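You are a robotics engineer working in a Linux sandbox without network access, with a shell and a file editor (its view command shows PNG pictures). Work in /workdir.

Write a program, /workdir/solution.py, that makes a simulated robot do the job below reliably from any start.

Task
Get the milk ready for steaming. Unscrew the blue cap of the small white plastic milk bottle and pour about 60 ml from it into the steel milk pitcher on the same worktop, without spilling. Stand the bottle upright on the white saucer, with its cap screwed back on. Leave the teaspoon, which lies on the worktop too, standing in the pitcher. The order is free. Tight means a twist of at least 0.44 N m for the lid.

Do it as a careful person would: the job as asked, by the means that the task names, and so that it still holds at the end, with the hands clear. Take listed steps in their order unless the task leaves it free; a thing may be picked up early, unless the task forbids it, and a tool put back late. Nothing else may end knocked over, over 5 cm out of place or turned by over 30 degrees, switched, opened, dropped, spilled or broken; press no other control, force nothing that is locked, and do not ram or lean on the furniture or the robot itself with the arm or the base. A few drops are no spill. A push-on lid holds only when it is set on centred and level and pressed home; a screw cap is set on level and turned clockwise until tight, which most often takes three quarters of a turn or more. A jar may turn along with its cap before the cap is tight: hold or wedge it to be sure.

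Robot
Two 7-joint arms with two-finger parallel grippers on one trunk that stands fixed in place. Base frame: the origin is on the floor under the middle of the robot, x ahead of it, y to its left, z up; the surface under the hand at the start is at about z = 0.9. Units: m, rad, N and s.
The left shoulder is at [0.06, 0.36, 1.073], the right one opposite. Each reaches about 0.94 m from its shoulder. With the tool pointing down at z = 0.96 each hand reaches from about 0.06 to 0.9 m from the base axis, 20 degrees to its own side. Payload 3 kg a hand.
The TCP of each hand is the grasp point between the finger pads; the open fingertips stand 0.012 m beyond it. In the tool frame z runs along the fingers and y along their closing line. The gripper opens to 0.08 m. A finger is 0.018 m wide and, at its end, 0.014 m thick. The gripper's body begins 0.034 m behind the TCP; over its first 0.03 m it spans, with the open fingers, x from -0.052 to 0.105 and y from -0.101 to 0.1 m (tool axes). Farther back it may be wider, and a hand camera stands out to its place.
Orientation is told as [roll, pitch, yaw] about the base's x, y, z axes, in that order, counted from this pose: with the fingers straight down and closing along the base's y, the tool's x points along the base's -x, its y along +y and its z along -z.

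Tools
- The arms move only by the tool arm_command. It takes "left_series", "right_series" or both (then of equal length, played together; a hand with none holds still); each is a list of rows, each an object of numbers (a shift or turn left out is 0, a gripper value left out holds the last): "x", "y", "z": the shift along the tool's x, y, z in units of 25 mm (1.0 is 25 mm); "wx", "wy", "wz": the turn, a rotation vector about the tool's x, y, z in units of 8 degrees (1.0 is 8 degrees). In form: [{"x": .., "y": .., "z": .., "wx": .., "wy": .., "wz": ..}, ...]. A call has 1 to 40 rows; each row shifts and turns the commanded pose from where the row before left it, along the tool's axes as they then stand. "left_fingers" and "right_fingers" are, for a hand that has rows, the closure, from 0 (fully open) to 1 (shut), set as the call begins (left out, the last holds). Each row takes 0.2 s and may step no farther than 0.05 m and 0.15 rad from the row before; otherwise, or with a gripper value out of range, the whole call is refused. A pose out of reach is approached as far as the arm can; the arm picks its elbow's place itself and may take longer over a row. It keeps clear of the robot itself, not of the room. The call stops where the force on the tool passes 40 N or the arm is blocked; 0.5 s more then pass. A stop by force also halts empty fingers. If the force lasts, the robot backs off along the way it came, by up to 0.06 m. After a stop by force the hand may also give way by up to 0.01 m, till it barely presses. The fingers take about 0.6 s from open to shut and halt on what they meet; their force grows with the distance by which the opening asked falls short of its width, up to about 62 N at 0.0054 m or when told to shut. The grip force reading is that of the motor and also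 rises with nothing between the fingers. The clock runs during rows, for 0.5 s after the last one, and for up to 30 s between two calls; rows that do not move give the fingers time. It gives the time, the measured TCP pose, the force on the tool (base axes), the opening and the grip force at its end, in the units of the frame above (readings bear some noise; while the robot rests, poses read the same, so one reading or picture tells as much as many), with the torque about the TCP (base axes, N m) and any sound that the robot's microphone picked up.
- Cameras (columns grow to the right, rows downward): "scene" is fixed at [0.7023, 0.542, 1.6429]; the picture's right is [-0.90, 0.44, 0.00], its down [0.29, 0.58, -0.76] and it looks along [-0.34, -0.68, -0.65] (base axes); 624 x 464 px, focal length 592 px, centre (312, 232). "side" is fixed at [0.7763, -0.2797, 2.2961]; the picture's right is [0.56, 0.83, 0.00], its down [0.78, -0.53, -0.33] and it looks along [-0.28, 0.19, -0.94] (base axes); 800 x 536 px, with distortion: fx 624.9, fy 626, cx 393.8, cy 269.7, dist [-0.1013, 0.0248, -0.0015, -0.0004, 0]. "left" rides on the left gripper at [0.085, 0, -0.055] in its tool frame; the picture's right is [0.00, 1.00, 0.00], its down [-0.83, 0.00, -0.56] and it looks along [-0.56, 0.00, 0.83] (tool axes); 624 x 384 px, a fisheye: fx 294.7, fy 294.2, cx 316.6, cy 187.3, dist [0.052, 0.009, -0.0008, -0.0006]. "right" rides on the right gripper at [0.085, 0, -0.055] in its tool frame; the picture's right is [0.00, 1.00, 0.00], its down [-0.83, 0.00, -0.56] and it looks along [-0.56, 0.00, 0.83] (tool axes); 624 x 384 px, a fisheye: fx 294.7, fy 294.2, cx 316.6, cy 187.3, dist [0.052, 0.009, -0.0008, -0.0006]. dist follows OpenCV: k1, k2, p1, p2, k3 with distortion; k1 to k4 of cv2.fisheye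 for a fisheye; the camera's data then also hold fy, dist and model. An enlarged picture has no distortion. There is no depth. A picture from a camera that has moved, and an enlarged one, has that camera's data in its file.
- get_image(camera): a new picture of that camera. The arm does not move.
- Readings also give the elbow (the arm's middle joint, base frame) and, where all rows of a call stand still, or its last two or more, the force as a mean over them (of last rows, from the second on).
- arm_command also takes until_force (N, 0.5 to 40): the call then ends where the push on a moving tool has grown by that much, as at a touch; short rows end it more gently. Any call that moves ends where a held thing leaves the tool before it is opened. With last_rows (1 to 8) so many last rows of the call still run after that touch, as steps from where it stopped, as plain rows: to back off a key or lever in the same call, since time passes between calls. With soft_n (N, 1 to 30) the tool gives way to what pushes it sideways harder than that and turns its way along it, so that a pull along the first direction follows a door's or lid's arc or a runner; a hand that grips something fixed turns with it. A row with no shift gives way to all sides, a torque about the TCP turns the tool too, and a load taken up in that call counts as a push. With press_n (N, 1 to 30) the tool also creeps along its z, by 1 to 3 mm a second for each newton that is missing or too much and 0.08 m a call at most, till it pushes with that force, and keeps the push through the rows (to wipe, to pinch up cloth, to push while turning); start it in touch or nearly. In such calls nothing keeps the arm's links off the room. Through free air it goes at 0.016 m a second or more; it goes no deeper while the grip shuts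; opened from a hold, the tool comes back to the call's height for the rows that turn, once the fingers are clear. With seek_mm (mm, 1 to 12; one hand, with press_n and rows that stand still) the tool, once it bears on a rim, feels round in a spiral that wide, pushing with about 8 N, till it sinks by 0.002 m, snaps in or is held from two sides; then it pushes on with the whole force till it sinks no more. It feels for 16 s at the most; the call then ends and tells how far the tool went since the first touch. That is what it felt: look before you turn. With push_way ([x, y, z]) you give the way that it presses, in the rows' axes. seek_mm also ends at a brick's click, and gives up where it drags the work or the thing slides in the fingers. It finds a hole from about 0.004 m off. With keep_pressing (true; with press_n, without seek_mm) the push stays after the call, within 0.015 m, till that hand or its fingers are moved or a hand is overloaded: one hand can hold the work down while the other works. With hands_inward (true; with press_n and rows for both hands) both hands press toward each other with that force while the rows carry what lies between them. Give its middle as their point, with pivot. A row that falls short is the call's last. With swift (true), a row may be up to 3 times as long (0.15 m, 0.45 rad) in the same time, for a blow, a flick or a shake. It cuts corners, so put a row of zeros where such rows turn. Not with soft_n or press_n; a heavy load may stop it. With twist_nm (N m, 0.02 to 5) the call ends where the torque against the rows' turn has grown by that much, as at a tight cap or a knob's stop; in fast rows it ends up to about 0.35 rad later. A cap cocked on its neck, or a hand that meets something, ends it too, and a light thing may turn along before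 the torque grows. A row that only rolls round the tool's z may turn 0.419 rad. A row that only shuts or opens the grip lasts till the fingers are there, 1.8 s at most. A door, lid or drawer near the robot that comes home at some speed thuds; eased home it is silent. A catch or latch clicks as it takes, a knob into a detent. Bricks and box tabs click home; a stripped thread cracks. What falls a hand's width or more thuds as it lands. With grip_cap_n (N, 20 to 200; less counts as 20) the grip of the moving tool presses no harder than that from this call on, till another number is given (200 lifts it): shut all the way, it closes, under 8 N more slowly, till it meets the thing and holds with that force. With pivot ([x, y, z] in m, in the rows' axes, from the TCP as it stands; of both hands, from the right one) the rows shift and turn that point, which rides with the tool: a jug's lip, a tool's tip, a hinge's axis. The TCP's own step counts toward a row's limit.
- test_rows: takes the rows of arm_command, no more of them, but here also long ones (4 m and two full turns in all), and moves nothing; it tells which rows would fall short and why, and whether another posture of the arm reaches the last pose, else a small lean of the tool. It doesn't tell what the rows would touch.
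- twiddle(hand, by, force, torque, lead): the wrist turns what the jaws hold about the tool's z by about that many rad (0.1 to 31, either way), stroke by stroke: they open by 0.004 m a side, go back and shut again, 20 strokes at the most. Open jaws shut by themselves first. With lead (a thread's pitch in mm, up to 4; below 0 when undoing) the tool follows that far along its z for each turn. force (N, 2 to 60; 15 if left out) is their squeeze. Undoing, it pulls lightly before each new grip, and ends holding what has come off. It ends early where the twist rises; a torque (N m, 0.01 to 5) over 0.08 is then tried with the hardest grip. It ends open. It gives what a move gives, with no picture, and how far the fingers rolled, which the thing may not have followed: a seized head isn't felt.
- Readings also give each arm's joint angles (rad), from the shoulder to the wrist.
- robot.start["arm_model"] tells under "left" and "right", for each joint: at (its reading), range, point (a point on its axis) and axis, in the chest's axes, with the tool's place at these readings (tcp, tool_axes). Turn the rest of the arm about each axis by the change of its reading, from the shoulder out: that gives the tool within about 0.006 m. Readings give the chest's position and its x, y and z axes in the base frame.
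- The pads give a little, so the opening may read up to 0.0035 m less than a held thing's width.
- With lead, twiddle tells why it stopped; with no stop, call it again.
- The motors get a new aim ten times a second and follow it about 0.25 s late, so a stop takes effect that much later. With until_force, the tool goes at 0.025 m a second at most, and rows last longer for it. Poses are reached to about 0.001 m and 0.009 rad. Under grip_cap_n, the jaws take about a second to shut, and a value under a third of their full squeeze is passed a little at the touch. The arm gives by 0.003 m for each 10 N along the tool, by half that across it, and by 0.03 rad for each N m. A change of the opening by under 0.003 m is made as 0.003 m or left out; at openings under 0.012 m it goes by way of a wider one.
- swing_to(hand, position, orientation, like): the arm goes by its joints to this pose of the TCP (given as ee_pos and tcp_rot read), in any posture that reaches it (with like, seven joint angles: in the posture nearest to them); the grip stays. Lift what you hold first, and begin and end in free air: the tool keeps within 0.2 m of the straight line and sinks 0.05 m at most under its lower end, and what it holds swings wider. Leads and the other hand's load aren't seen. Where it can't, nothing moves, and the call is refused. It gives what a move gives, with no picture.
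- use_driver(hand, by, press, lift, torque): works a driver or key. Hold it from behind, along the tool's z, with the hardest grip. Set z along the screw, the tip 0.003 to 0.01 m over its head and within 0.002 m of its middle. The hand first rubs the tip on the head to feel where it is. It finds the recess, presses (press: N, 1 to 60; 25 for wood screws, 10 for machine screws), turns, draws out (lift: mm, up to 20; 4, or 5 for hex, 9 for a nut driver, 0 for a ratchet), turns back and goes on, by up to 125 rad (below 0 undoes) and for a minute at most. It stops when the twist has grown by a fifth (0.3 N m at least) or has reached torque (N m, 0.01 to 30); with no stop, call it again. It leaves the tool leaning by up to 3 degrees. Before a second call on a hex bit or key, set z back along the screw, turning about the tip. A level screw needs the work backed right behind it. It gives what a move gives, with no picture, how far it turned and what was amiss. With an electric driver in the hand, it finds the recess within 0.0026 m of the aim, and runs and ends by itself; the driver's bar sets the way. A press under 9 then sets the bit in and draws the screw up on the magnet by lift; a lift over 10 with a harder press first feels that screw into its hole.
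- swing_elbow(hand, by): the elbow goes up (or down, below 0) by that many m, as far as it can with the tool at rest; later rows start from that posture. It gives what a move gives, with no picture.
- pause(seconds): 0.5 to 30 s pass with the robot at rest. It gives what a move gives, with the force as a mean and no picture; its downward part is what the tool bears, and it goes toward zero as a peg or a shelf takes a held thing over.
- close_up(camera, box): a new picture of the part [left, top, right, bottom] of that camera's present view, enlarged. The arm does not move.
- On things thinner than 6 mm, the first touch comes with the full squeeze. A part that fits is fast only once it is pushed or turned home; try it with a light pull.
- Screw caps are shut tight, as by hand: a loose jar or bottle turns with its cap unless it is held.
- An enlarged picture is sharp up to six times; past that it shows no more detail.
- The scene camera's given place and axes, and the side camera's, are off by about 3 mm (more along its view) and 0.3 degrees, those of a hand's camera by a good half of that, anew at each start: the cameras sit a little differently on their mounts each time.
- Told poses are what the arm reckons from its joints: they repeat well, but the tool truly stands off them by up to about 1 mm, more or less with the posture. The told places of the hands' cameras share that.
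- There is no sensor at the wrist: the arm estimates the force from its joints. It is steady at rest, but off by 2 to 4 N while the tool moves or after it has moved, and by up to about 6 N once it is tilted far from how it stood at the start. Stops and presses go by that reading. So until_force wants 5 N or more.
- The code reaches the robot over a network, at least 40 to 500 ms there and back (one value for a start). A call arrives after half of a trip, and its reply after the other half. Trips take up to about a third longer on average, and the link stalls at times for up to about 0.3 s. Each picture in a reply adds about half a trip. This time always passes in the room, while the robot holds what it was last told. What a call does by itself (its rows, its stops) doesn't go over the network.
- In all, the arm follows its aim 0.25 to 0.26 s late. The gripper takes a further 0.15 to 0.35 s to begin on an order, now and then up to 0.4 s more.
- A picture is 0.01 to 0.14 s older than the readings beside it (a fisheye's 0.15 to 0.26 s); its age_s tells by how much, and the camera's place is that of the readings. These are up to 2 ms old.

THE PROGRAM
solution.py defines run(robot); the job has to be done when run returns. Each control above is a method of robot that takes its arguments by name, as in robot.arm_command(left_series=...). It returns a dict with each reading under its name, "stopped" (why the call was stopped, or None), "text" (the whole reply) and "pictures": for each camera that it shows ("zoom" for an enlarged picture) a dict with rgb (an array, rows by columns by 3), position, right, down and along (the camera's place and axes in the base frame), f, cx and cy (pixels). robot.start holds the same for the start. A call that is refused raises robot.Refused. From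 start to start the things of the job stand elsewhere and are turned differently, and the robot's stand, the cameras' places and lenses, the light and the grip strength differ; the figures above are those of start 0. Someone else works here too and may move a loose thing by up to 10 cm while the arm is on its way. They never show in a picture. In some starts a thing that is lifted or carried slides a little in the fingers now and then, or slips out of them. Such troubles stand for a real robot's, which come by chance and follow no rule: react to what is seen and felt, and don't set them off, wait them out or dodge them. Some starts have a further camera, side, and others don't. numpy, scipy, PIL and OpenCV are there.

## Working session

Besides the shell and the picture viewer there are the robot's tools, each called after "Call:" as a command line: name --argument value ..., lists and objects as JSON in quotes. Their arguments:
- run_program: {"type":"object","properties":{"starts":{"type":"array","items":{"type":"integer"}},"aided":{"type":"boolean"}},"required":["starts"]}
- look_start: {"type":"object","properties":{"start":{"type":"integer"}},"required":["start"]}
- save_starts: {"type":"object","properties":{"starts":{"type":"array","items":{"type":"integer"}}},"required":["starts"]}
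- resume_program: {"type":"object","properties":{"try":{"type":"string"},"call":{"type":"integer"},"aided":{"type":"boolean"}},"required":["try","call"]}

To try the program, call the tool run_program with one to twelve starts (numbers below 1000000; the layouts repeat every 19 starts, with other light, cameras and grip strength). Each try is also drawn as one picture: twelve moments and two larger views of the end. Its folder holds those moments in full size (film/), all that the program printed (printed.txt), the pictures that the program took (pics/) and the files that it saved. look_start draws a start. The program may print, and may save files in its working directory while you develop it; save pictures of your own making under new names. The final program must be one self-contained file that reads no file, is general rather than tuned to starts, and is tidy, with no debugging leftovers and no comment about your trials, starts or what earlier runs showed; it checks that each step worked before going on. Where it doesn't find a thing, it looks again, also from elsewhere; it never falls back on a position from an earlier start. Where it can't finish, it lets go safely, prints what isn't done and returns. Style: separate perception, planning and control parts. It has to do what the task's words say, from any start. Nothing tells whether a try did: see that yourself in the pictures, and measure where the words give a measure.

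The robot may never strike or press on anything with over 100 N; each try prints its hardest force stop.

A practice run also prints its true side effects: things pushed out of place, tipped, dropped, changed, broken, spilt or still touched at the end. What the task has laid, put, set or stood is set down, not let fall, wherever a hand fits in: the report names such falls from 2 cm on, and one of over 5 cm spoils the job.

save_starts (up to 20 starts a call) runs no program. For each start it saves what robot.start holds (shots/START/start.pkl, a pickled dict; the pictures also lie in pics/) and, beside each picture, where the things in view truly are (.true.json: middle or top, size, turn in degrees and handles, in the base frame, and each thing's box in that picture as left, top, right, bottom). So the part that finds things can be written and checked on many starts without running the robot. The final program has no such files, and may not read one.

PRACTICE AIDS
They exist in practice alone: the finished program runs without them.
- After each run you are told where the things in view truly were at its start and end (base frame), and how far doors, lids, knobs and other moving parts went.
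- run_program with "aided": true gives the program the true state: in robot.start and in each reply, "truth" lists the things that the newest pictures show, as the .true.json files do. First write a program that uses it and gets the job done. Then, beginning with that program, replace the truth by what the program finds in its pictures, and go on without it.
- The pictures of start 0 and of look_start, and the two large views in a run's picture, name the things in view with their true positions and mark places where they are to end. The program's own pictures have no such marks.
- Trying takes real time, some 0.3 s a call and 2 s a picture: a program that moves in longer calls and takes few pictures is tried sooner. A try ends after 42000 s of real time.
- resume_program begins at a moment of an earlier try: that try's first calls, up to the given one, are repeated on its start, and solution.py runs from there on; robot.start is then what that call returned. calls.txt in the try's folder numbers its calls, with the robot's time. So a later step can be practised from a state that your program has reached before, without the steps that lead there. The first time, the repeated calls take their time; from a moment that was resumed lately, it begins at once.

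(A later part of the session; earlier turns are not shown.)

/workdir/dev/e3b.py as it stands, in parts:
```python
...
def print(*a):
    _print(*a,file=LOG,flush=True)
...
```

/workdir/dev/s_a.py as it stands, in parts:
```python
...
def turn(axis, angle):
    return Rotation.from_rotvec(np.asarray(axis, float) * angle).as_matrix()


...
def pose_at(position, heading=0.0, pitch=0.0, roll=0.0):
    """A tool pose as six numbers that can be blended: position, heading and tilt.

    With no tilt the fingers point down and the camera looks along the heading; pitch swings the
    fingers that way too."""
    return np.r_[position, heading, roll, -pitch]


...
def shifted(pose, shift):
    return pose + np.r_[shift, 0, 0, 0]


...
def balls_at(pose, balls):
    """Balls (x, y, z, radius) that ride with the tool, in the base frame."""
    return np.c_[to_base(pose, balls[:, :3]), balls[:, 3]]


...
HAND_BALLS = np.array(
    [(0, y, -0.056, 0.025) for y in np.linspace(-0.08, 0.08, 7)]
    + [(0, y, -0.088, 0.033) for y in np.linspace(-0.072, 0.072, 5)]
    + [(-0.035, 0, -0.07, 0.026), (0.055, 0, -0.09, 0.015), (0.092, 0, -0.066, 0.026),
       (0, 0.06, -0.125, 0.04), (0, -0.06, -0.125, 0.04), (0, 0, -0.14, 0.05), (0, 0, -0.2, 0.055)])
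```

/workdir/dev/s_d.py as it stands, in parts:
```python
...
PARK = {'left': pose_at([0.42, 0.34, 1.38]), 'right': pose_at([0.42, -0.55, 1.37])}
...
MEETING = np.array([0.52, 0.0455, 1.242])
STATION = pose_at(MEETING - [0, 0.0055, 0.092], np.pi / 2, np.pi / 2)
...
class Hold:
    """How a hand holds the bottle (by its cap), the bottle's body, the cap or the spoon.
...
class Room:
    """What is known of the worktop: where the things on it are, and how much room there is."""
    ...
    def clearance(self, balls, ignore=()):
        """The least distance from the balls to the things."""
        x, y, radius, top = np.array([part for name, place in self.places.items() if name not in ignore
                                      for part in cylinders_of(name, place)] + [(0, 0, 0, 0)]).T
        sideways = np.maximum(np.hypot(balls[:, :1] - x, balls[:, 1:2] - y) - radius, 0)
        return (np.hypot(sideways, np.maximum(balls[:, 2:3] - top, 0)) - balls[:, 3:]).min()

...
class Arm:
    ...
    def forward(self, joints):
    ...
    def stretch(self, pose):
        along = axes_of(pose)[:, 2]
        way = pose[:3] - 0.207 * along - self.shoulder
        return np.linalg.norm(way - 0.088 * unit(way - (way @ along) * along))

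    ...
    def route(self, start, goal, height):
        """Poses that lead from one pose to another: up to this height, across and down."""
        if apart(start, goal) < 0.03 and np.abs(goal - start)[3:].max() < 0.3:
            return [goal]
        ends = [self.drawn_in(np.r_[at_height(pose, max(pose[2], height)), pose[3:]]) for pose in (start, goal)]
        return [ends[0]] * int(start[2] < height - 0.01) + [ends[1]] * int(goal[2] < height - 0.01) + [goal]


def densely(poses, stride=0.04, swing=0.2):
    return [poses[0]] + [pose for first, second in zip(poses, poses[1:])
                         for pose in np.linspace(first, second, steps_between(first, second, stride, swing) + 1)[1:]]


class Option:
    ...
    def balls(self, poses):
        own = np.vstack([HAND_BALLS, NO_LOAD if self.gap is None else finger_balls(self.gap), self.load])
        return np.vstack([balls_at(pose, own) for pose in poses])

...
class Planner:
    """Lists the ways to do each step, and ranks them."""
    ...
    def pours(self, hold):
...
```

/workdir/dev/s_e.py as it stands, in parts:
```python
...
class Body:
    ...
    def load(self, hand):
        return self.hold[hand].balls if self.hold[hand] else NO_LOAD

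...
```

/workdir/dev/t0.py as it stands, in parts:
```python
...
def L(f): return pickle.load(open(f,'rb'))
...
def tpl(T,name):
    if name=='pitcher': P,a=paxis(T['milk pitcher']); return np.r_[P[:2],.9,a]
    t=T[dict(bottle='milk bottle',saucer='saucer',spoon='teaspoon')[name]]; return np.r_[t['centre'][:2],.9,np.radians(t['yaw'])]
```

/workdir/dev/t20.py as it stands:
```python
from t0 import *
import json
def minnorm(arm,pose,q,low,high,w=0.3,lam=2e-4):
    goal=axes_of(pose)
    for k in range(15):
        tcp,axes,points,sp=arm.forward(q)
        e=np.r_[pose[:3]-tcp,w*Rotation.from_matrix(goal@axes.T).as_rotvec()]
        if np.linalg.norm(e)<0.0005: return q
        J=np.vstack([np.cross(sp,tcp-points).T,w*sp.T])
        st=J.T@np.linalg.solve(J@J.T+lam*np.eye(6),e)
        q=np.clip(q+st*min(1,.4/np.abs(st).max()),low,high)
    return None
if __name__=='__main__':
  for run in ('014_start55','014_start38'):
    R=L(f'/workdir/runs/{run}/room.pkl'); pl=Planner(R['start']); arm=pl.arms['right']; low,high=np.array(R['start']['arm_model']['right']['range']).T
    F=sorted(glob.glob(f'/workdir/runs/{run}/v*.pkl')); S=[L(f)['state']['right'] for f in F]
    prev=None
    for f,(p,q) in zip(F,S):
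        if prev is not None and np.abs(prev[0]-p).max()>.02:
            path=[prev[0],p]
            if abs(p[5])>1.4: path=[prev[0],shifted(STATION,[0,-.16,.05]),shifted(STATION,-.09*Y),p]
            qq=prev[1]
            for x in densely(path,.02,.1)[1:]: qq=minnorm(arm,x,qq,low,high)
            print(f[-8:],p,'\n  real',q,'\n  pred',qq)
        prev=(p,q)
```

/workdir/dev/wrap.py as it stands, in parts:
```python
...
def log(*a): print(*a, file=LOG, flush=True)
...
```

```bash
cd /workdir/dev; cat > t21.py <<'E'
from t20 import *
R=L(f'/workdir/runs/014_start55/room.pkl'); pl=Planner(R['start']); arm=pl.arms['right']; low,high=np.array(R['start']['arm_model']['right']['range']).T
hold=Hold('body',STATION,turn(Z,np.pi/2),MEETING)
def tr(s):
    T={}
    for f in glob.glob(f'/workdir/shots/{s}/pics/*.true.json'):
        d=json.load(open(f)); d=d if isinstance(d,list) else d.get('things',d)
        for t in d: T[t['name']]=t
    return T
A=[[2.152,-0.309,-1.6,2.218,1.709,0.96,-2.36],[2.166,-0.616,-1.506,2.215,1.538,0.693,-2.375]]
B=[np.array(a)*[1,-1,1,1,1,1,1]+[-np.pi,0,np.pi,0,0,0,0] for a in A]
for s in range(19):
    T=tr(s); P={n:tpl(T,n) for n in ('pitcher','saucer','spoon')}; pl.room=Room(P,R['bare'],R['open']*0+1)
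    out=[]
    opts=[o for o in pl.pours(hold) if max(arm.stretch(p) for p in o.poses)<.716 and pl.room.clearance(o.balls(densely(o.poses,.025)),o.ignore)>.002]
    opts=sorted(opts,key=lambda o:o.cost)[:4]
    print(s,P['pitcher'])
    for q0 in B:
        line=''
        for o in opts:
            q=minnorm(arm,STATION,q0,low,high); m=9; j=0
            path=[STATION]+arm.route(STATION,o.poses[0],o.height)+o.poses[1:]
            for x in densely(path,.03,.15)[1:]:
                q=minnorm(arm,x,q,low,high)
                if q is None: break
                mm=np.minimum(q-low,high-q)
                if mm.min()<m: m=mm.min(); j=mm.argmin()+1
            line+=f' | h{np.degrees(o.heading):4.0f} c{o.cost:4.1f} m{m:.2f} j{j} '+('FAIL' if q is None else '    ')
        print('   ',line)
E
python3 t21.py
```

```text
0 [ 0.33 -0.01  0.9  -2.72]
     | h 112 c 5.4 m0.00 j3      | h 102 c 5.5 m0.00 j3      | h 122 c 5.6 m0.15 j3      | h  92 c 5.7 m0.00 j3     
     | h 112 c 5.4 m0.02 j3      | h 102 c 5.5 m0.00 j3      | h 122 c 5.6 m0.21 j3      | h  92 c 5.7 m0.00 j3     
1 [0.39 0.01 0.9  0.26]
     | h 108 c 5.4 m0.23 j3      | h  98 c 5.5 m0.01 j3      | h 118 c 5.6 m0.47 j3      | h  88 c 5.7 m0.00 j3     
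     | h 108 c 5.4 m0.27 j3      | h  98 c 5.5 m0.05 j3      | h 118 c 5.6 m0.49 j3      | h  88 c 5.7 m0.00 j3     
2 [ 0.46  0.11  0.9  -0.63]
     | h 100 c 5.5 m0.73 j4      | h 110 c 5.6 m0.83 j4      | h  90 c 5.7 m0.64 j4      | h  80 c 5.9 m0.47 j3     
     | h 100 c 5.5 m0.72 j4      | h 110 c 5.6 m0.83 j4      | h  90 c 5.7 m0.64 j4      | h  80 c 5.9 m0.49 j3     
3 [ 0.43  0.1   0.9  -2.08]
     | h 111 c 5.4 m0.77 j4      | h 101 c 5.5 m0.67 j4      | h 121 c 5.6 m0.84 j4      | h 131 c 5.8 m0.85 j4     
     | h 111 c 5.4 m0.76 j4      | h 101 c 5.5 m0.65 j4      | h 121 c 5.6 m0.83 j4      | h 131 c 5.8 m0.84 j4     
4 [0.5  0.06 0.9  0.14]
     | h 103 c 5.4 m0.83 j4      | h  93 c 5.5 m0.72 j4      | h 113 c 5.6 m0.86 j4      | h  83 c 5.7 m0.62 j4     
     | h 103 c 5.4 m0.82 j4      | h  93 c 5.5 m0.71 j4      | h 113 c 5.6 m0.85 j4      | h  83 c 5.7 m0.62 j4     
5 [ 0.4   0.19  0.9  -2.78]
     | h 118 c 5.4 m0.84 j4      | h 108 c 5.5 m0.81 j4      | h 128 c 5.6 m0.85 j4      | h  98 c 5.7 m0.72 j4     
     | h 118 c 5.4 m0.84 j4      | h 108 c 5.5 m0.80 j4      | h 128 c 5.6 m0.85 j4      | h  98 c 5.7 m0.72 j4     
6 [0.63 0.18 0.9  1.62]
     | h  53 c 7.6 m0.00 j5 FAIL | h  63 c10.4 m0.16 j6 FAIL | h 123 c12.0 m0.63 j2      | h  73 c12.8 m0.81 j6     
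     | h  53 c 7.6 m0.00 j5 FAIL | h  63 c10.4 m0.03 j6 FAIL | h 123 c12.0 m0.60 j2      | h  73 c12.8 m0.76 j6     
7 [0.6  0.14 0.9  0.51]
     | h  73 c 6.1 m0.78 j6      | h  83 c 6.3 m0.88 j4      | h  93 c 6.4 m0.91 j4      | h 103 c 6.7 m0.93 j4     
     | h  73 c 6.1 m0.71 j6      | h  83 c 6.3 m0.89 j4      | h  93 c 6.4 m0.91 j4      | h 103 c 6.7 m0.93 j4     
8 [ 0.54 -0.07  0.9   1.97]
     | h  71 c 5.7 m0.15 j3      | h  61 c 5.9 m0.00 j3      | h  51 c 6.1 m0.03 j6 FAIL | h  41 c 6.2 m0.19 j5 FAIL
     | h  71 c 5.7 m0.18 j3      | h  61 c 5.9 m0.00 j3      | h  51 c 6.1 m0.14 j6 FAIL | h  41 c 6.2 m0.15 j5 FAIL
9 [0.52 0.05 0.9  2.62]
     | h 102 c 5.4 m0.83 j4      | h  92 c 5.5 m0.72 j4      | h  82 c 5.7 m0.62 j4      | h  72 c 5.9 m0.41 j3     
     | h 102 c 5.4 m0.82 j4      | h  92 c 5.5 m0.71 j4      | h  82 c 5.7 m0.62 j4      | h  72 c 5.9 m0.43 j3     
10 [0.35 0.07 0.9  1.83]
     | h 146 c 6.0 m0.83 j4      | h 156 c 6.1 m0.84 j4      | h  66 c 6.8 m0.02 j5 FAIL | h 166 c 7.1 m0.84 j4     
     | h 146 c 6.0 m0.82 j4      | h 156 c 6.1 m0.83 j4      | h  66 c 6.8 m0.19 j5 FAIL | h 166 c 7.1 m0.84 j4     
11 [ 0.37  0.02  0.9  -3.09]
     | h 111 c 5.4 m0.17 j3      | h 101 c 5.5 m0.00 j3      | h 121 c 5.6 m0.39 j3      | h  91 c 5.7 m0.00 j3     
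     | h 111 c 5.4 m0.21 j3      | h 101 c 5.5 m0.00 j3      | h 121 c 5.6 m0.43 j3      | h  91 c 5.7 m0.00 j3     
12 [ 0.64 -0.03  0.9  -0.05]
     | h  90 c 5.4 m0.85 j4      | h  80 c 5.5 m0.83 j4      | h  70 c 5.7 m0.78 j4      | h  60 c 5.9 m0.70 j4     
     | h  90 c 5.4 m0.85 j4      | h  80 c 5.5 m0.83 j4      | h  70 c 5.7 m0.78 j4      | h  60 c 5.9 m0.70 j4     
13 [ 0.52  0.1   0.9  -2.15]
     | h 105 c 5.4 m0.87 j4      | h  95 c 5.5 m0.82 j4      | h 115 c 5.7 m0.89 j4      | h 125 c 6.3 m0.88 j4     
     | h 105 c 5.4 m0.87 j4      | h  95 c 5.5 m0.81 j4      | h 115 c 5.7 m0.88 j4      | h 125 c 6.3 m0.88 j4     
14 [0.38 0.17 0.9  1.94]
     | h  69 c 6.2 m0.04 j3      | h 149 c 7.9 m0.86 j4      | h 159 c 8.0 m0.80 j2      | h  79 c 8.7 m0.22 j3     
     | h  69 c 6.2 m0.02 j5      | h 149 c 7.9 m0.86 j4      | h 159 c 8.0 m0.75 j2      | h  79 c 8.7 m0.07 j6 FAIL
15 [0.53 0.12 0.9  0.91]
     | h 106 c 5.4 m0.89 j4      | h  96 c 5.5 m0.88 j4      | h 116 c 6.0 m0.90 j4      | h 126 c 6.6 m0.89 j4     
     | h 106 c 5.4 m0.89 j4      | h  96 c 5.5 m0.87 j4      | h 116 c 6.0 m0.90 j4      | h 126 c 6.6 m0.89 j4     
16 [0.43 0.21 0.9  2.16]
     | h  77 c 6.1 m0.51 j5      | h  67 c 6.2 m0.13 j5      | h  87 c 7.1 m0.76 j4      | h  97 c 9.7 m0.81 j4     
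     | h  77 c 6.1 m0.15 j6 FAIL | h  67 c 6.2 m0.09 j5      | h  87 c 7.1 m0.72 j4      | h  97 c 9.7 m0.81 j4     
17 [ 0.65  0.18  0.9  -1.8 ]
     | h  53 c 8.6 m0.00 j5 FAIL | h 113 c 8.8 m0.78 j2      | h 103 c 9.0 m0.92 j2      | h  63 c 9.6 m0.18 j6 FAIL
     | h  53 c 8.6 m0.00 j5 FAIL | h 113 c 8.8 m0.74 j2      | h 103 c 9.0 m0.88 j2      | h  63 c 9.6 m0.04 j6 FAIL
18 [ 0.39  0.05  0.9  -1.36]
     | h 141 c 6.0 m0.83 j4      | h  61 c 6.2 m0.00 j5 FAIL | h 151 c 6.3 m0.84 j4      | h 131 c 6.4 m0.82 j4     
     | h 141 c 6.0 m0.83 j4      | h  61 c 6.2 m0.22 j5 FAIL | h 151 c 6.3 m0.84 j4      | h 131 c 6.4 m0.81 j4     
```

```bash
cd /workdir/dev; cat > t22.py <<'E'
from t20 import *
R=L(f'/workdir/runs/014_start55/room.pkl'); pl=Planner(R['start']); arm=pl.arms['right']; low,high=np.array(R['start']['arm_model']['right']['range']).T
hold=Hold('body',STATION,turn(Z,np.pi/2),MEETING)
A=[[2.152,-0.309,-1.6,2.218,1.709,0.96,-2.36],[2.16,-0.48,-1.55,2.215,1.6,0.8,-2.375]]
B=[np.array(a)*[1,-1,1,1,1,1,1]+[-np.pi,0,np.pi,0,0,0,0] for a in A]
READY=shifted(STATION,[0,-.16,.15]); park=np.array([-0.17,-0.36,-0.23,1.66,-0.08,1.83,-0.41])
for q0 in B+[np.array(A[1])]:
    q=minnorm(arm,STATION,q0,low,high)
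    for x in densely([STATION,shifted(STATION,-.09*Y),READY],.02,.1): q=minnorm(arm,x,q,low,high)
    print('ready',q)
    for t in np.linspace(0,1,9):
        tcp,ax,pts,_=arm.forward(park+(q-park)*t); b=tcp+HAND_BALLS[:,:3]@ax.T; k=(b[:,2]-HAND_BALLS[:,3]).argmin()
        print('   ',tcp,'low',b[k]-[0,0,HAND_BALLS[k,3]],'elbow',pts[3],'wrist',pts[5])
# grid
for name,q0 in (('A',np.array(A[1])),('B',B[1])):
  print(name)
  for y in np.arange(.25,-.21,-.09):
    line=f'{y:5.2f}'
    for x in np.arange(.32,.75,.08):
        cell=''
        for yaw in (1.7,-1.4,0):
            pl.room=Room({'pitcher':np.array([x,y,.9,yaw])},R['bare'],R['open']*0+1); best=99
            opts=[o for o in pl.pours(hold) if max(arm.stretch(p) for p in o.poses)<.716 and pl.room.clearance(o.balls(densely(o.poses,.025)),o.ignore)>.002]
            for o in sorted(opts,key=lambda o:o.cost):
                if o.cost>best: break
                q=minnorm(arm,STATION,q0,low,high); m=9
                for p in densely([STATION]+arm.route(STATION,o.poses[0],o.height)+o.poses[1:])[1:]:
                    q=minnorm(arm,p,q,low,high)
                    if q is None: break
                    m=min(m,np.minimum(q-low,high-q).min())
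                if q is not None: best=min(best,o.cost+3*max(0,1-m/.4)**2)
            cell+=f'{best:3.0f}'
        line+=' |'+cell
    print(line,flush=True)
E
timeout 560 python3 t22.py
```

```text
ready [-1.82  0.6   2.18  2.25  1.24  1.   -1.89]
    [ 0.42 -0.55  1.37] low [ 0.42 -0.63  1.4 ] elbow [ 0.02 -0.37  1.4 ] wrist [ 0.34 -0.52  1.58]
    [ 0.5  -0.48  1.3 ] low [ 0.53 -0.56  1.32] elbow [ 0.07 -0.36  1.4 ] wrist [ 0.43 -0.47  1.51]
    [ 0.55 -0.41  1.22] low [ 0.6  -0.48  1.22] elbow [ 0.11 -0.36  1.4 ] wrist [ 0.49 -0.44  1.43]
    [ 0.58 -0.34  1.14] low [ 0.64 -0.41  1.13] elbow [ 0.14 -0.37  1.39] wrist [ 0.53 -0.41  1.35]
    [ 0.59 -0.27  1.1 ] low [ 0.66 -0.34  1.08] elbow [ 0.16 -0.39  1.38] wrist [ 0.54 -0.39  1.29]
    [ 0.58 -0.21  1.1 ] low [ 0.55 -0.31  1.06] elbow [ 0.17 -0.42  1.37] wrist [ 0.54 -0.37  1.25]
    [ 0.57 -0.16  1.15] low [ 0.55 -0.26  1.07] elbow [ 0.16 -0.46  1.37] wrist [ 0.52 -0.35  1.25]
    [ 0.55 -0.13  1.22] low [ 0.54 -0.21  1.11] elbow [ 0.13 -0.49  1.36] wrist [ 0.49 -0.34  1.28]
    [ 0.52 -0.12  1.3 ] low [ 0.52 -0.19  1.18] elbow [ 0.09 -0.51  1.36] wrist [ 0.44 -0.33  1.33]
ready [-1.76  0.66  2.15  2.25  1.19  0.94 -1.87]
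    [ 0.42 -0.55  1.37] low [ 0.42 -0.63  1.4 ] elbow [ 0.02 -0.37  1.4 ] wrist [ 0.34 -0.52  1.58]
    [ 0.5  -0.48  1.3 ] low [ 0.53 -0.56  1.32] elbow [ 0.07 -0.36  1.4 ] wrist [ 0.43 -0.47  1.51]
    [ 0.55 -0.41  1.21] low [ 0.6  -0.49  1.22] elbow [ 0.11 -0.36  1.4 ] wrist [ 0.5  -0.44  1.42]
    [ 0.58 -0.34  1.13] low [ 0.64 -0.41  1.12] elbow [ 0.15 -0.37  1.39] wrist [ 0.54 -0.41  1.34]
    [ 0.59 -0.27  1.09] low [ 0.66 -0.33  1.07] elbow [ 0.17 -0.4   1.38] wrist [ 0.55 -0.39  1.28]
    [ 0.59 -0.2   1.09] low [ 0.55 -0.31  1.05] elbow [ 0.18 -0.43  1.37] wrist [ 0.54 -0.37  1.24]
    [ 0.58 -0.16  1.14] low [ 0.55 -0.25  1.06] elbow [ 0.17 -0.47  1.36] wrist [ 0.52 -0.35  1.25]
    [ 0.56 -0.13  1.21] low [ 0.54 -0.21  1.11] elbow [ 0.14 -0.5   1.36] wrist [ 0.49 -0.33  1.28]
    [ 0.52 -0.12  1.3 ] low [ 0.52 -0.19  1.18] elbow [ 0.1  -0.53  1.35] wrist [ 0.44 -0.33  1.33]
ready [ 1.39 -0.66 -1.    2.25  1.19  0.94 -1.87]
    [ 0.42 -0.55  1.37] low [ 0.42 -0.63  1.4 ] elbow [ 0.02 -0.37  1.4 ] wrist [ 0.34 -0.52  1.58]
    [ 0.46 -0.49  1.36] low [ 0.48 -0.58  1.38] elbow [ 0.01 -0.39  1.39] wrist [ 0.35 -0.5   1.56]
    [ 0.48 -0.43  1.36] low [ 0.4  -0.5   1.36] elbow [ 0.   -0.41  1.39] wrist [ 0.36 -0.49  1.53]
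    [ 0.5  -0.37  1.36] low [ 0.44 -0.46  1.33] elbow [ 0.   -0.43  1.39] wrist [ 0.37 -0.48  1.51]
    [ 0.51 -0.31  1.36] low [ 0.47 -0.41  1.31] elbow [ 0.01 -0.45  1.38] wrist [ 0.39 -0.46  1.48]
    [ 0.52 -0.26  1.36] low [ 0.49 -0.36  1.28] elbow [ 0.02 -0.48  1.38] wrist [ 0.41 -0.44  1.44]
    [ 0.52 -0.21  1.35] low [ 0.51 -0.3   1.25] elbow [ 0.04 -0.5   1.37] wrist [ 0.42 -0.41  1.41]
    [ 0.52 -0.17  1.33] low [ 0.52 -0.25  1.22] elbow [ 0.07 -0.52  1.36] wrist [ 0.43 -0.37  1.37]
    [ 0.52 -0.12  1.3 ] low [ 0.52 -0.19  1.18] elbow [ 0.1  -0.53  1.35] wrist [ 0.44 -0.33  1.33]
A
 0.25 | 13  8  6 | 11  8  7 | 99 99 99 | 99 99 99 | 99 99 99 | 99 99 99
 0.16 | 10  8  6 | 11  7  6 | 10  8  8 | 99 99 99 | 99 99 99 | 99 99 99
 0.07 |  6  6  5 |  9  7  5 | 11  6  6 |  7  8  8 | 99 99 99 | 99 99 99
-0.02 |  6  6  6 |  6  6  5 |  8  6  5 |  8  6  6 |  8  8  8 | 99 99 99
-0.11 |  6  6  6 |  6  6  6 |  7  7  5 |  6  6  5 |  6  6  6 |  9  9  9
-0.20 |  6  6  6 |  6  6  6 |  7  7  6 |  6  6  5 |  6  6  5 |  6  6  6
B
 0.25 |  6  6  5 |  7  7  6 |  9  8  6 | 11  9  7 | 14 10  8 | 11  9  9
 0.16 |  6  6  5 |  6  6  5 |  8  7  5 |  9  7  6 | 11  8  7 | 12  9  8
 0.07 |  6  6  6 |  6  6  5 |  7  7  5 |  7  6  5 |  9  6  6 |  9  7  7
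-0.02 |  6  6  6 |  6  6  6 |  7  7  5 |  9  6  5 |  7  6  6 |  6  6  6
-0.11 |  6  6  6 |  6  6  6 |  7  7  6 |  9  7  5 |  6  6  5 |  6  6  6
-0.20 |  6  6  6 |  6  6  6 |  7  7  6 |  8  7  5 |  6  6  5 |  6  6  6
```

```bash
cd /workdir/dev; cat > t23.py <<'E'
from t20 import *
R=L(f'/workdir/runs/014_start55/room.pkl'); pl=Planner(R['start']); arm=pl.arms['right']; low,high=np.array(R['start']['arm_model']['right']['range']).T
park=np.array([-0.17,-0.36,-0.23,1.66,-0.08,1.83,-0.41])
def go(q,path,show=False):
    m=9; lo=9
    for x in densely(path,.02,.1)[1:]:
        q=minnorm(arm,x,q,low,high)
        if q is None: return None,0,0
        m=min(m,np.minimum(q-low,high-q).min()); b=balls_at(x,HAND_BALLS); b=b[b[:,1]<-.3]
        if len(b): lo=min(lo,(b[:,2]-b[:,3]).min())
    return q,m,lo
for name,W in dict(a=[pose_at([.7,-.3,1.3],0.8,0.8),shifted(STATION,[.15,-.1,.08])],b=[shifted(STATION,[.2,-.16,.1])],c=[pose_at([.72,-.3,1.28],0,0.4),shifted(STATION,[.15,-.1,.05])],d=[pose_at([.66,-.25,1.28],0,0),shifted(STATION,[.12,-.1,.03])],e=[pose_at([.66,-.2,1.26],0.8,0),shifted(STATION,[.1,-.09,.0])],f=[pose_at([.65,-.15,1.27],np.pi/2,0),shifted(STATION,[.1,-.09,.0])]).items():
    print(name)
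    for d in (-.6,-.3,0,.3,.6):
        q=minnorm(arm,PARK['right'],park+[d,0,-d,0,0,0,0],low,high); q0=q
        path=[PARK['right'],*W,shifted(STATION,-.09*Y),STATION]
        q,m,lo=go(q,path)
        if q is None: print('   fail'); continue
        q2,m2,_=go(q,path[::-1])
        print('  ',q0[:3],'->',q,round(m,2),round(lo,2),'back',q2 if q2 is None else q2[:3])
E
timeout 560 python3 t23.py
```

```text
a
   [-0.79 -0.36  0.22] -> [-0.22  0.03  0.68  2.23  1.86  1.21 -2.31] 0.69 1.21 back [-0.78 -0.36  0.21]
   [-0.48 -0.35 -0.  ] -> [ 0.09  0.02  0.37  2.23  1.87  1.22 -2.31] 0.69 1.21 back [-0.46 -0.35 -0.02]
   [-0.17 -0.36 -0.23] -> [ 0.41  0.02  0.04  2.23  1.87  1.22 -2.31] 0.69 1.21 back [-0.14 -0.36 -0.25]
   [ 0.13 -0.4  -0.43] -> [ 0.77  0.02 -0.32  2.23  1.87  1.23 -2.3 ] 0.69 1.21 back [ 0.18 -0.41 -0.46]
   [ 0.39 -0.46 -0.59] -> [ 1.22  0.03 -0.77  2.23  1.88  1.24 -2.3 ] 0.7 1.21 back [ 0.45 -0.48 -0.62]
b
   [-0.79 -0.36  0.22] -> [ 0.01  0.02  0.45  2.23  1.86  1.21 -2.31] 0.69 1.17 back [-0.76 -0.36  0.2 ]
   [-0.48 -0.35 -0.  ] -> [ 0.35  0.02  0.11  2.23  1.87  1.22 -2.31] 0.69 1.17 back [-0.43 -0.35 -0.04]
   [-0.17 -0.36 -0.23] -> [ 0.78  0.02 -0.32  2.23  1.87  1.23 -2.3 ] 0.7 1.17 back [-0.1  -0.37 -0.27]
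   [ 0.13 -0.4  -0.43] -> [ 2.15 -0.4  -1.57  2.22  1.66  0.88 -2.37] 0.53 1.17 back [ 1.34  0.64 -2.37]
   [ 0.39 -0.46 -0.59] -> [ 2.27 -1.34 -1.39  2.33  0.55  0.1  -1.83] 0.39 1.17 back [ 0.35 -0.45 -0.57]
c
   [-0.79 -0.36  0.22] -> [-0.38  0.03  0.85  2.23  1.86  1.2  -2.31] 0.69 1.25 back [-0.84 -0.37  0.25]
   [-0.48 -0.35 -0.  ] -> [-0.07  0.03  0.53  2.23  1.86  1.21 -2.31] 0.69 1.25 back [-0.5  -0.35  0.01]
   [-0.17 -0.36 -0.23] -> [ 0.24  0.02  0.22  2.23  1.87  1.22 -2.31] 0.69 1.25 back [-0.17 -0.36 -0.23]
   [ 0.13 -0.4  -0.43] -> [ 0.53  0.02 -0.08  2.23  1.87  1.22 -2.31] 0.69 1.25 back [ 0.15 -0.4  -0.44]
   [ 0.39 -0.46 -0.59] -> [ 0.81  0.02 -0.36  2.23  1.87  1.23 -2.3 ] 0.7 1.25 back [ 0.43 -0.47 -0.61]
d
   [-0.79 -0.36  0.22] -> [-0.21  0.03  0.67  2.23  1.86  1.21 -2.31] 0.69 1.29 back [-0.84 -0.37  0.25]
   [-0.48 -0.35 -0.  ] -> [ 0.07  0.02  0.39  2.23  1.87  1.22 -2.31] 0.69 1.29 back [-0.5  -0.35  0.01]
   [-0.17 -0.36 -0.23] -> [ 0.36  0.02  0.09  2.23  1.87  1.22 -2.31] 0.69 1.29 back [-0.16 -0.36 -0.23]
   [ 0.13 -0.4  -0.43] -> [ 0.67  0.02 -0.22  2.23  1.87  1.23 -2.31] 0.69 1.29 back [ 0.16 -0.41 -0.45]
   [ 0.39 -0.46 -0.59] -> [ 0.99  0.03 -0.54  2.23  1.88  1.23 -2.3 ] 0.7 1.29 back [ 0.45 -0.48 -0.62]
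e
   [-0.79 -0.36  0.22] -> [-0.43  0.03  0.9   2.23  1.86  1.2  -2.31] 0.69 1.31 back [-0.88 -0.37  0.28]
   [-0.48 -0.35 -0.  ] -> [-0.09  0.03  0.55  2.23  1.86  1.21 -2.31] 0.69 1.31 back [-0.52 -0.35  0.02]
   [-0.17 -0.36 -0.23] -> [ 0.22  0.02  0.24  2.23  1.87  1.22 -2.31] 0.69 1.31 back [-0.18 -0.36 -0.22]
   [ 0.13 -0.4  -0.43] -> [ 0.52  0.02 -0.06  2.23  1.87  1.22 -2.31] 0.69 1.31 back [ 0.15 -0.4  -0.44]
   [ 0.39 -0.46 -0.59] -> [ 0.79  0.02 -0.34  2.23  1.87  1.23 -2.3 ] 0.7 1.31 back [ 0.43 -0.47 -0.61]
f
   [-0.79 -0.36  0.22] -> [-0.65  0.05  1.12  2.23  1.85  1.19 -2.32] 0.69 1.33 back [-0.89 -0.37  0.29]
   [-0.48 -0.35 -0.  ] -> [-0.2   0.03  0.66  2.23  1.86  1.21 -2.31] 0.69 1.33 back [-0.53 -0.35  0.03]
   [-0.17 -0.36 -0.23] -> [ 0.14  0.02  0.32  2.23  1.87  1.22 -2.31] 0.69 1.33 back [-0.19 -0.36 -0.21]
   [ 0.13 -0.4  -0.43] -> [ 0.44  0.02  0.01  2.23  1.87  1.22 -2.31] 0.69 1.33 back [ 0.14 -0.4  -0.43]
   [ 0.39 -0.46 -0.59] -> [ 0.71  0.02 -0.25  2.23  1.87  1.23 -2.31] 0.69 1.33 back [ 0.42 -0.47 -0.6 ]
```

```bash
cd /workdir/dev; cat > t24.py <<'E'
exec(open('t23.py').read().split('for name,W')[0])
hold=Hold('body',STATION,turn(Z,np.pi/2),MEETING)
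Q=[]
for name,W in dict(e=[pose_at([.66,-.2,1.26],0.8,0)],f=[pose_at([.68,-.18,1.24],1.2,0.3)]).items():
    print(name)
    for d in (-.6,-.3,0,.3,.6):
        q=minnorm(arm,PARK['right'],park+[d,0,-d,0,0,0,0],low,high); q0=q
        path=[PARK['right'],*W,shifted(STATION,-.09*Y),STATION]
        q,m,lo=go(q,path)
        if q is None: print('   fail'); continue
        q2,m2,_=go(q,path[::-1]); Q.append(q)
        print('  ',q0[:3],'->',q,round(m,2),round(lo,2),'back',q2 if q2 is None else q2[:3])
for q0 in Q[0:5:2]:
  print(q0)
  for y in np.arange(.25,-.21,-.12):
    line=f'{y:5.2f}'
    for x in np.arange(.32,.75,.1):
        cell=''
        for yaw in (1.7,-1.4):
            pl.room=Room({'pitcher':np.array([x,y,.9,yaw])},R['bare'],R['open']*0+1); best=99; bk=None
            opts=[o for o in pl.pours(hold) if max(arm.stretch(p) for p in o.poses)<.716 and pl.room.clearance(o.balls(densely(o.poses,.025)),o.ignore)>.002]
            for o in sorted(opts,key=lambda o:o.cost):
                if o.cost>best: break
                path=[STATION]+arm.route(STATION,o.poses[0],o.height)+o.poses[1:]
                q,m,_=go(q0,path)
                if q is not None and o.cost+3*max(0,1-m/.4)**2<best: best=o.cost+3*max(0,1-m/.4)**2; bk=go(q,path[::-1])[0]
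            cell+=f'{best:3.0f}'+(f'({bk[0]:4.1f})' if bk is not None else '(none)')
        line+=' |'+cell
    print(line,flush=True)
E
timeout 560 python3 t24.py
```

```text
e
   [-0.79 -0.36  0.22] -> [-0.15  0.03  0.61  2.23  1.86  1.21 -2.31] 0.69 1.31 back [-0.86 -0.37  0.27]
   [-0.48 -0.35 -0.  ] -> [ 0.13  0.02  0.33  2.23  1.87  1.22 -2.31] 0.69 1.31 back [-0.51 -0.35  0.02]
   [-0.17 -0.36 -0.23] -> [ 0.42  0.02  0.03  2.23  1.87  1.22 -2.31] 0.69 1.31 back [-0.18 -0.36 -0.22]
   [ 0.13 -0.4  -0.43] -> [ 0.75  0.02 -0.3   2.23  1.87  1.23 -2.3 ] 0.7 1.31 back [ 0.14 -0.4  -0.44]
   [ 0.39 -0.46 -0.59] -> [ 1.11  0.03 -0.66  2.23  1.88  1.24 -2.3 ] 0.7 1.31 back [ 0.42 -0.47 -0.61]
f
   [-0.79 -0.36  0.22] -> [-0.24  0.03  0.7   2.23  1.86  1.21 -2.31] 0.69 1.26 back [-0.83 -0.37  0.25]
   [-0.48 -0.35 -0.  ] -> [ 0.05  0.02  0.41  2.23  1.87  1.22 -2.31] 0.69 1.26 back [-0.5  -0.35  0.01]
   [-0.17 -0.36 -0.23] -> [ 0.35  0.02  0.11  2.23  1.87  1.22 -2.31] 0.69 1.26 back [-0.17 -0.36 -0.22]
   [ 0.13 -0.4  -0.43] -> [ 0.66  0.02 -0.21  2.23  1.87  1.23 -2.31] 0.69 1.26 back [ 0.14 -0.4  -0.44]
   [ 0.39 -0.46 -0.59] -> [ 0.98  0.02 -0.53  2.23  1.88  1.23 -2.3 ] 0.7 1.26 back [ 0.42 -0.47 -0.61]
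[-0.15  0.03  0.61  2.23  1.86  1.21 -2.31]
 0.25 |  6(-0.2)  6(-0.2) |  7(-0.2)  7(-0.2) | 10(-0.2)  8(-0.4) | 11(-0.5)  8(-0.6) | 11(-0.4)  9(-0.5)
 0.13 |  6(-0.1)  6(-0.1) |  7(-0.1)  6(-0.1) |  8(-0.2)  6(-0.2) |  8(-0.3)  6(-0.3) |  8(-0.5)  8(-0.5)
 0.01 |  6(-0.1)  6(-0.1) |  6(-0.1)  6(-0.1) |  7( 0.1)  6(-0.1) |  6(-0.2)  6(-0.2) |  7(-0.3)  7(-0.3)
-0.11 |  6(-0.1)  6(-0.1) |  6(-0.1)  6(-0.1) |  6(-0.0)  6(-0.1) |  6(-0.1)  6(-0.1) |  6(-0.2)  6(-0.2)
[ 0.42  0.02  0.03  2.23  1.87  1.22 -2.31]
 0.25 |  6( 0.4)  6( 0.4) |  7( 0.4)  7( 0.4) | 10( 0.4)  8( 0.3) | 11( 0.3)  8( 0.2) |  9( 0.1)  9( 0.3)
 0.13 |  6( 0.4)  6( 0.4) |  7( 0.4)  6( 0.4) |  7( 0.4)  6( 0.4) |  7( 0.4)  6( 0.3) |  8( 0.3)  8( 0.3)
 0.01 |  6( 0.4)  6( 0.4) |  6( 0.4)  6( 0.4) |  7( 0.5)  6( 0.5) |  6( 0.4)  6( 0.4) |  7( 0.3)  7( 0.3)
-0.11 |  6( 0.4)  6( 0.4) |  6( 0.5)  6( 0.5) |  7( 0.6)  6( 0.5) |  6( 0.4)  6( 0.4) |  6( 0.4)  6( 0.4)
[ 1.11  0.03 -0.66  2.23  1.88  1.24 -2.3 ]
 0.25 |  6( 1.1)  6( 1.1) |  7( 1.1)  7( 1.1) |  9( 0.9)  7( 0.9) |  8( 0.9)  8( 0.9) |  9( 0.9)  9( 1.0)
 0.13 |  6( 1.1)  6( 1.1) |  7( 1.1)  6( 1.1) |  7( 1.1)  6( 1.1) |  7( 0.9)  6( 1.0) |  8( 1.0)  8( 1.0)
 0.01 |  6( 1.2)  6( 1.2) |  6( 1.1)  6( 1.2) |  7( 1.3)  6( 1.3) |  6( 1.1)  6( 1.1) |  7( 1.0)  7( 1.0)
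-0.11 |  6( 1.2)  6( 1.2) |  6( 1.2)  6( 1.2) |  7( 1.3)  6( 1.2) |  6( 1.2)  6( 1.2) |  6( 1.1)  6( 1.1)
```

```bash
cd /workdir/dev; cat > slides.py <<'E'
import re,sys,glob,numpy as np
from scipy.spatial.transform import Rotation as Rt
# offset of held things in the tool frame, from the logs
for f in sorted(sum([glob.glob(f'/workdir/runs/{p}/log.txt') for p in sys.argv[1:]],[])):
    P={}; G={}; last={}; out=[]; n=0
    for line in open(f):
        m=re.match(r'(\d+) t=',line)
        if m:
            n=int(m[1])
            for h,p,r,g,fo in re.findall(r'\| ([lr]) (\[[^\]]*\]) (\[[^\]]*\]) F\[[^\]]*\] g([-\d.e]+) ([-\d.]+)',line):
                P[h]=(np.array(eval(p)),Rt.from_euler('xyz',eval(r)).as_matrix()@np.diag([-1,1,-1])); G[h]=(float(g),float(fo))
                if float(fo)<8 or 'twiddle' in line:
                    for k in [k for k in last if k[0]==h]: del last[k]
            if 'left the tool' in line: out.append(f'{n}:SLIP')
        m=re.match(r'\s+T (lid|milk bottle|teaspoon) (\[[^\]]*\]) (\S+) (\S+)',line)
        if m:
            for h in P:
                g,fo=G[h]; kind='lid' if .036<g<.046 else 'milk bottle' if g>.055 else 'teaspoon' if g<.012 else None
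                if fo>8 and kind==m[1]:
                    o=(np.array(eval(m[2]))-P[h][0])@P[h][1]*1e3
                    if (h,kind) in last and np.linalg.norm(o-last[h,kind])>2.6: out.append(f'{n}:{h} {kind} {(o-last[h,kind]).round(0)}')
                    last[h,kind]=o
    print(f.split('/')[-2],*out,sep=' | ')
E
python3 slides.py '008_*' '009_*' '014_*'
```

```text
008_start20
008_start23
008_start26 | 54:r milk bottle [ 3. -1.  1.]
008_start27
008_start30 | 61:r milk bottle [ 5. -0.  1.] | 62:r milk bottle [ 6. -0. -0.]
009_start38
009_start40 | 144:l teaspoon [-3. -0.  0.]
009_start41 | 34:SLIP
009_start43
009_start47
009_start48 | 125:l teaspoon [-3. -0. -1.] | 136:l teaspoon [-4. -1. -2.]
009_start50
009_start51
009_start52
009_start53 | 82:r milk bottle [ 3. -0.  1.] | 147:l teaspoon [-2.  0.  1.]
009_start54
009_start55
014_start38 | 56:SLIP
014_start40 | 37:SLIP
014_start43
014_start48
014_start53
014_start55
```

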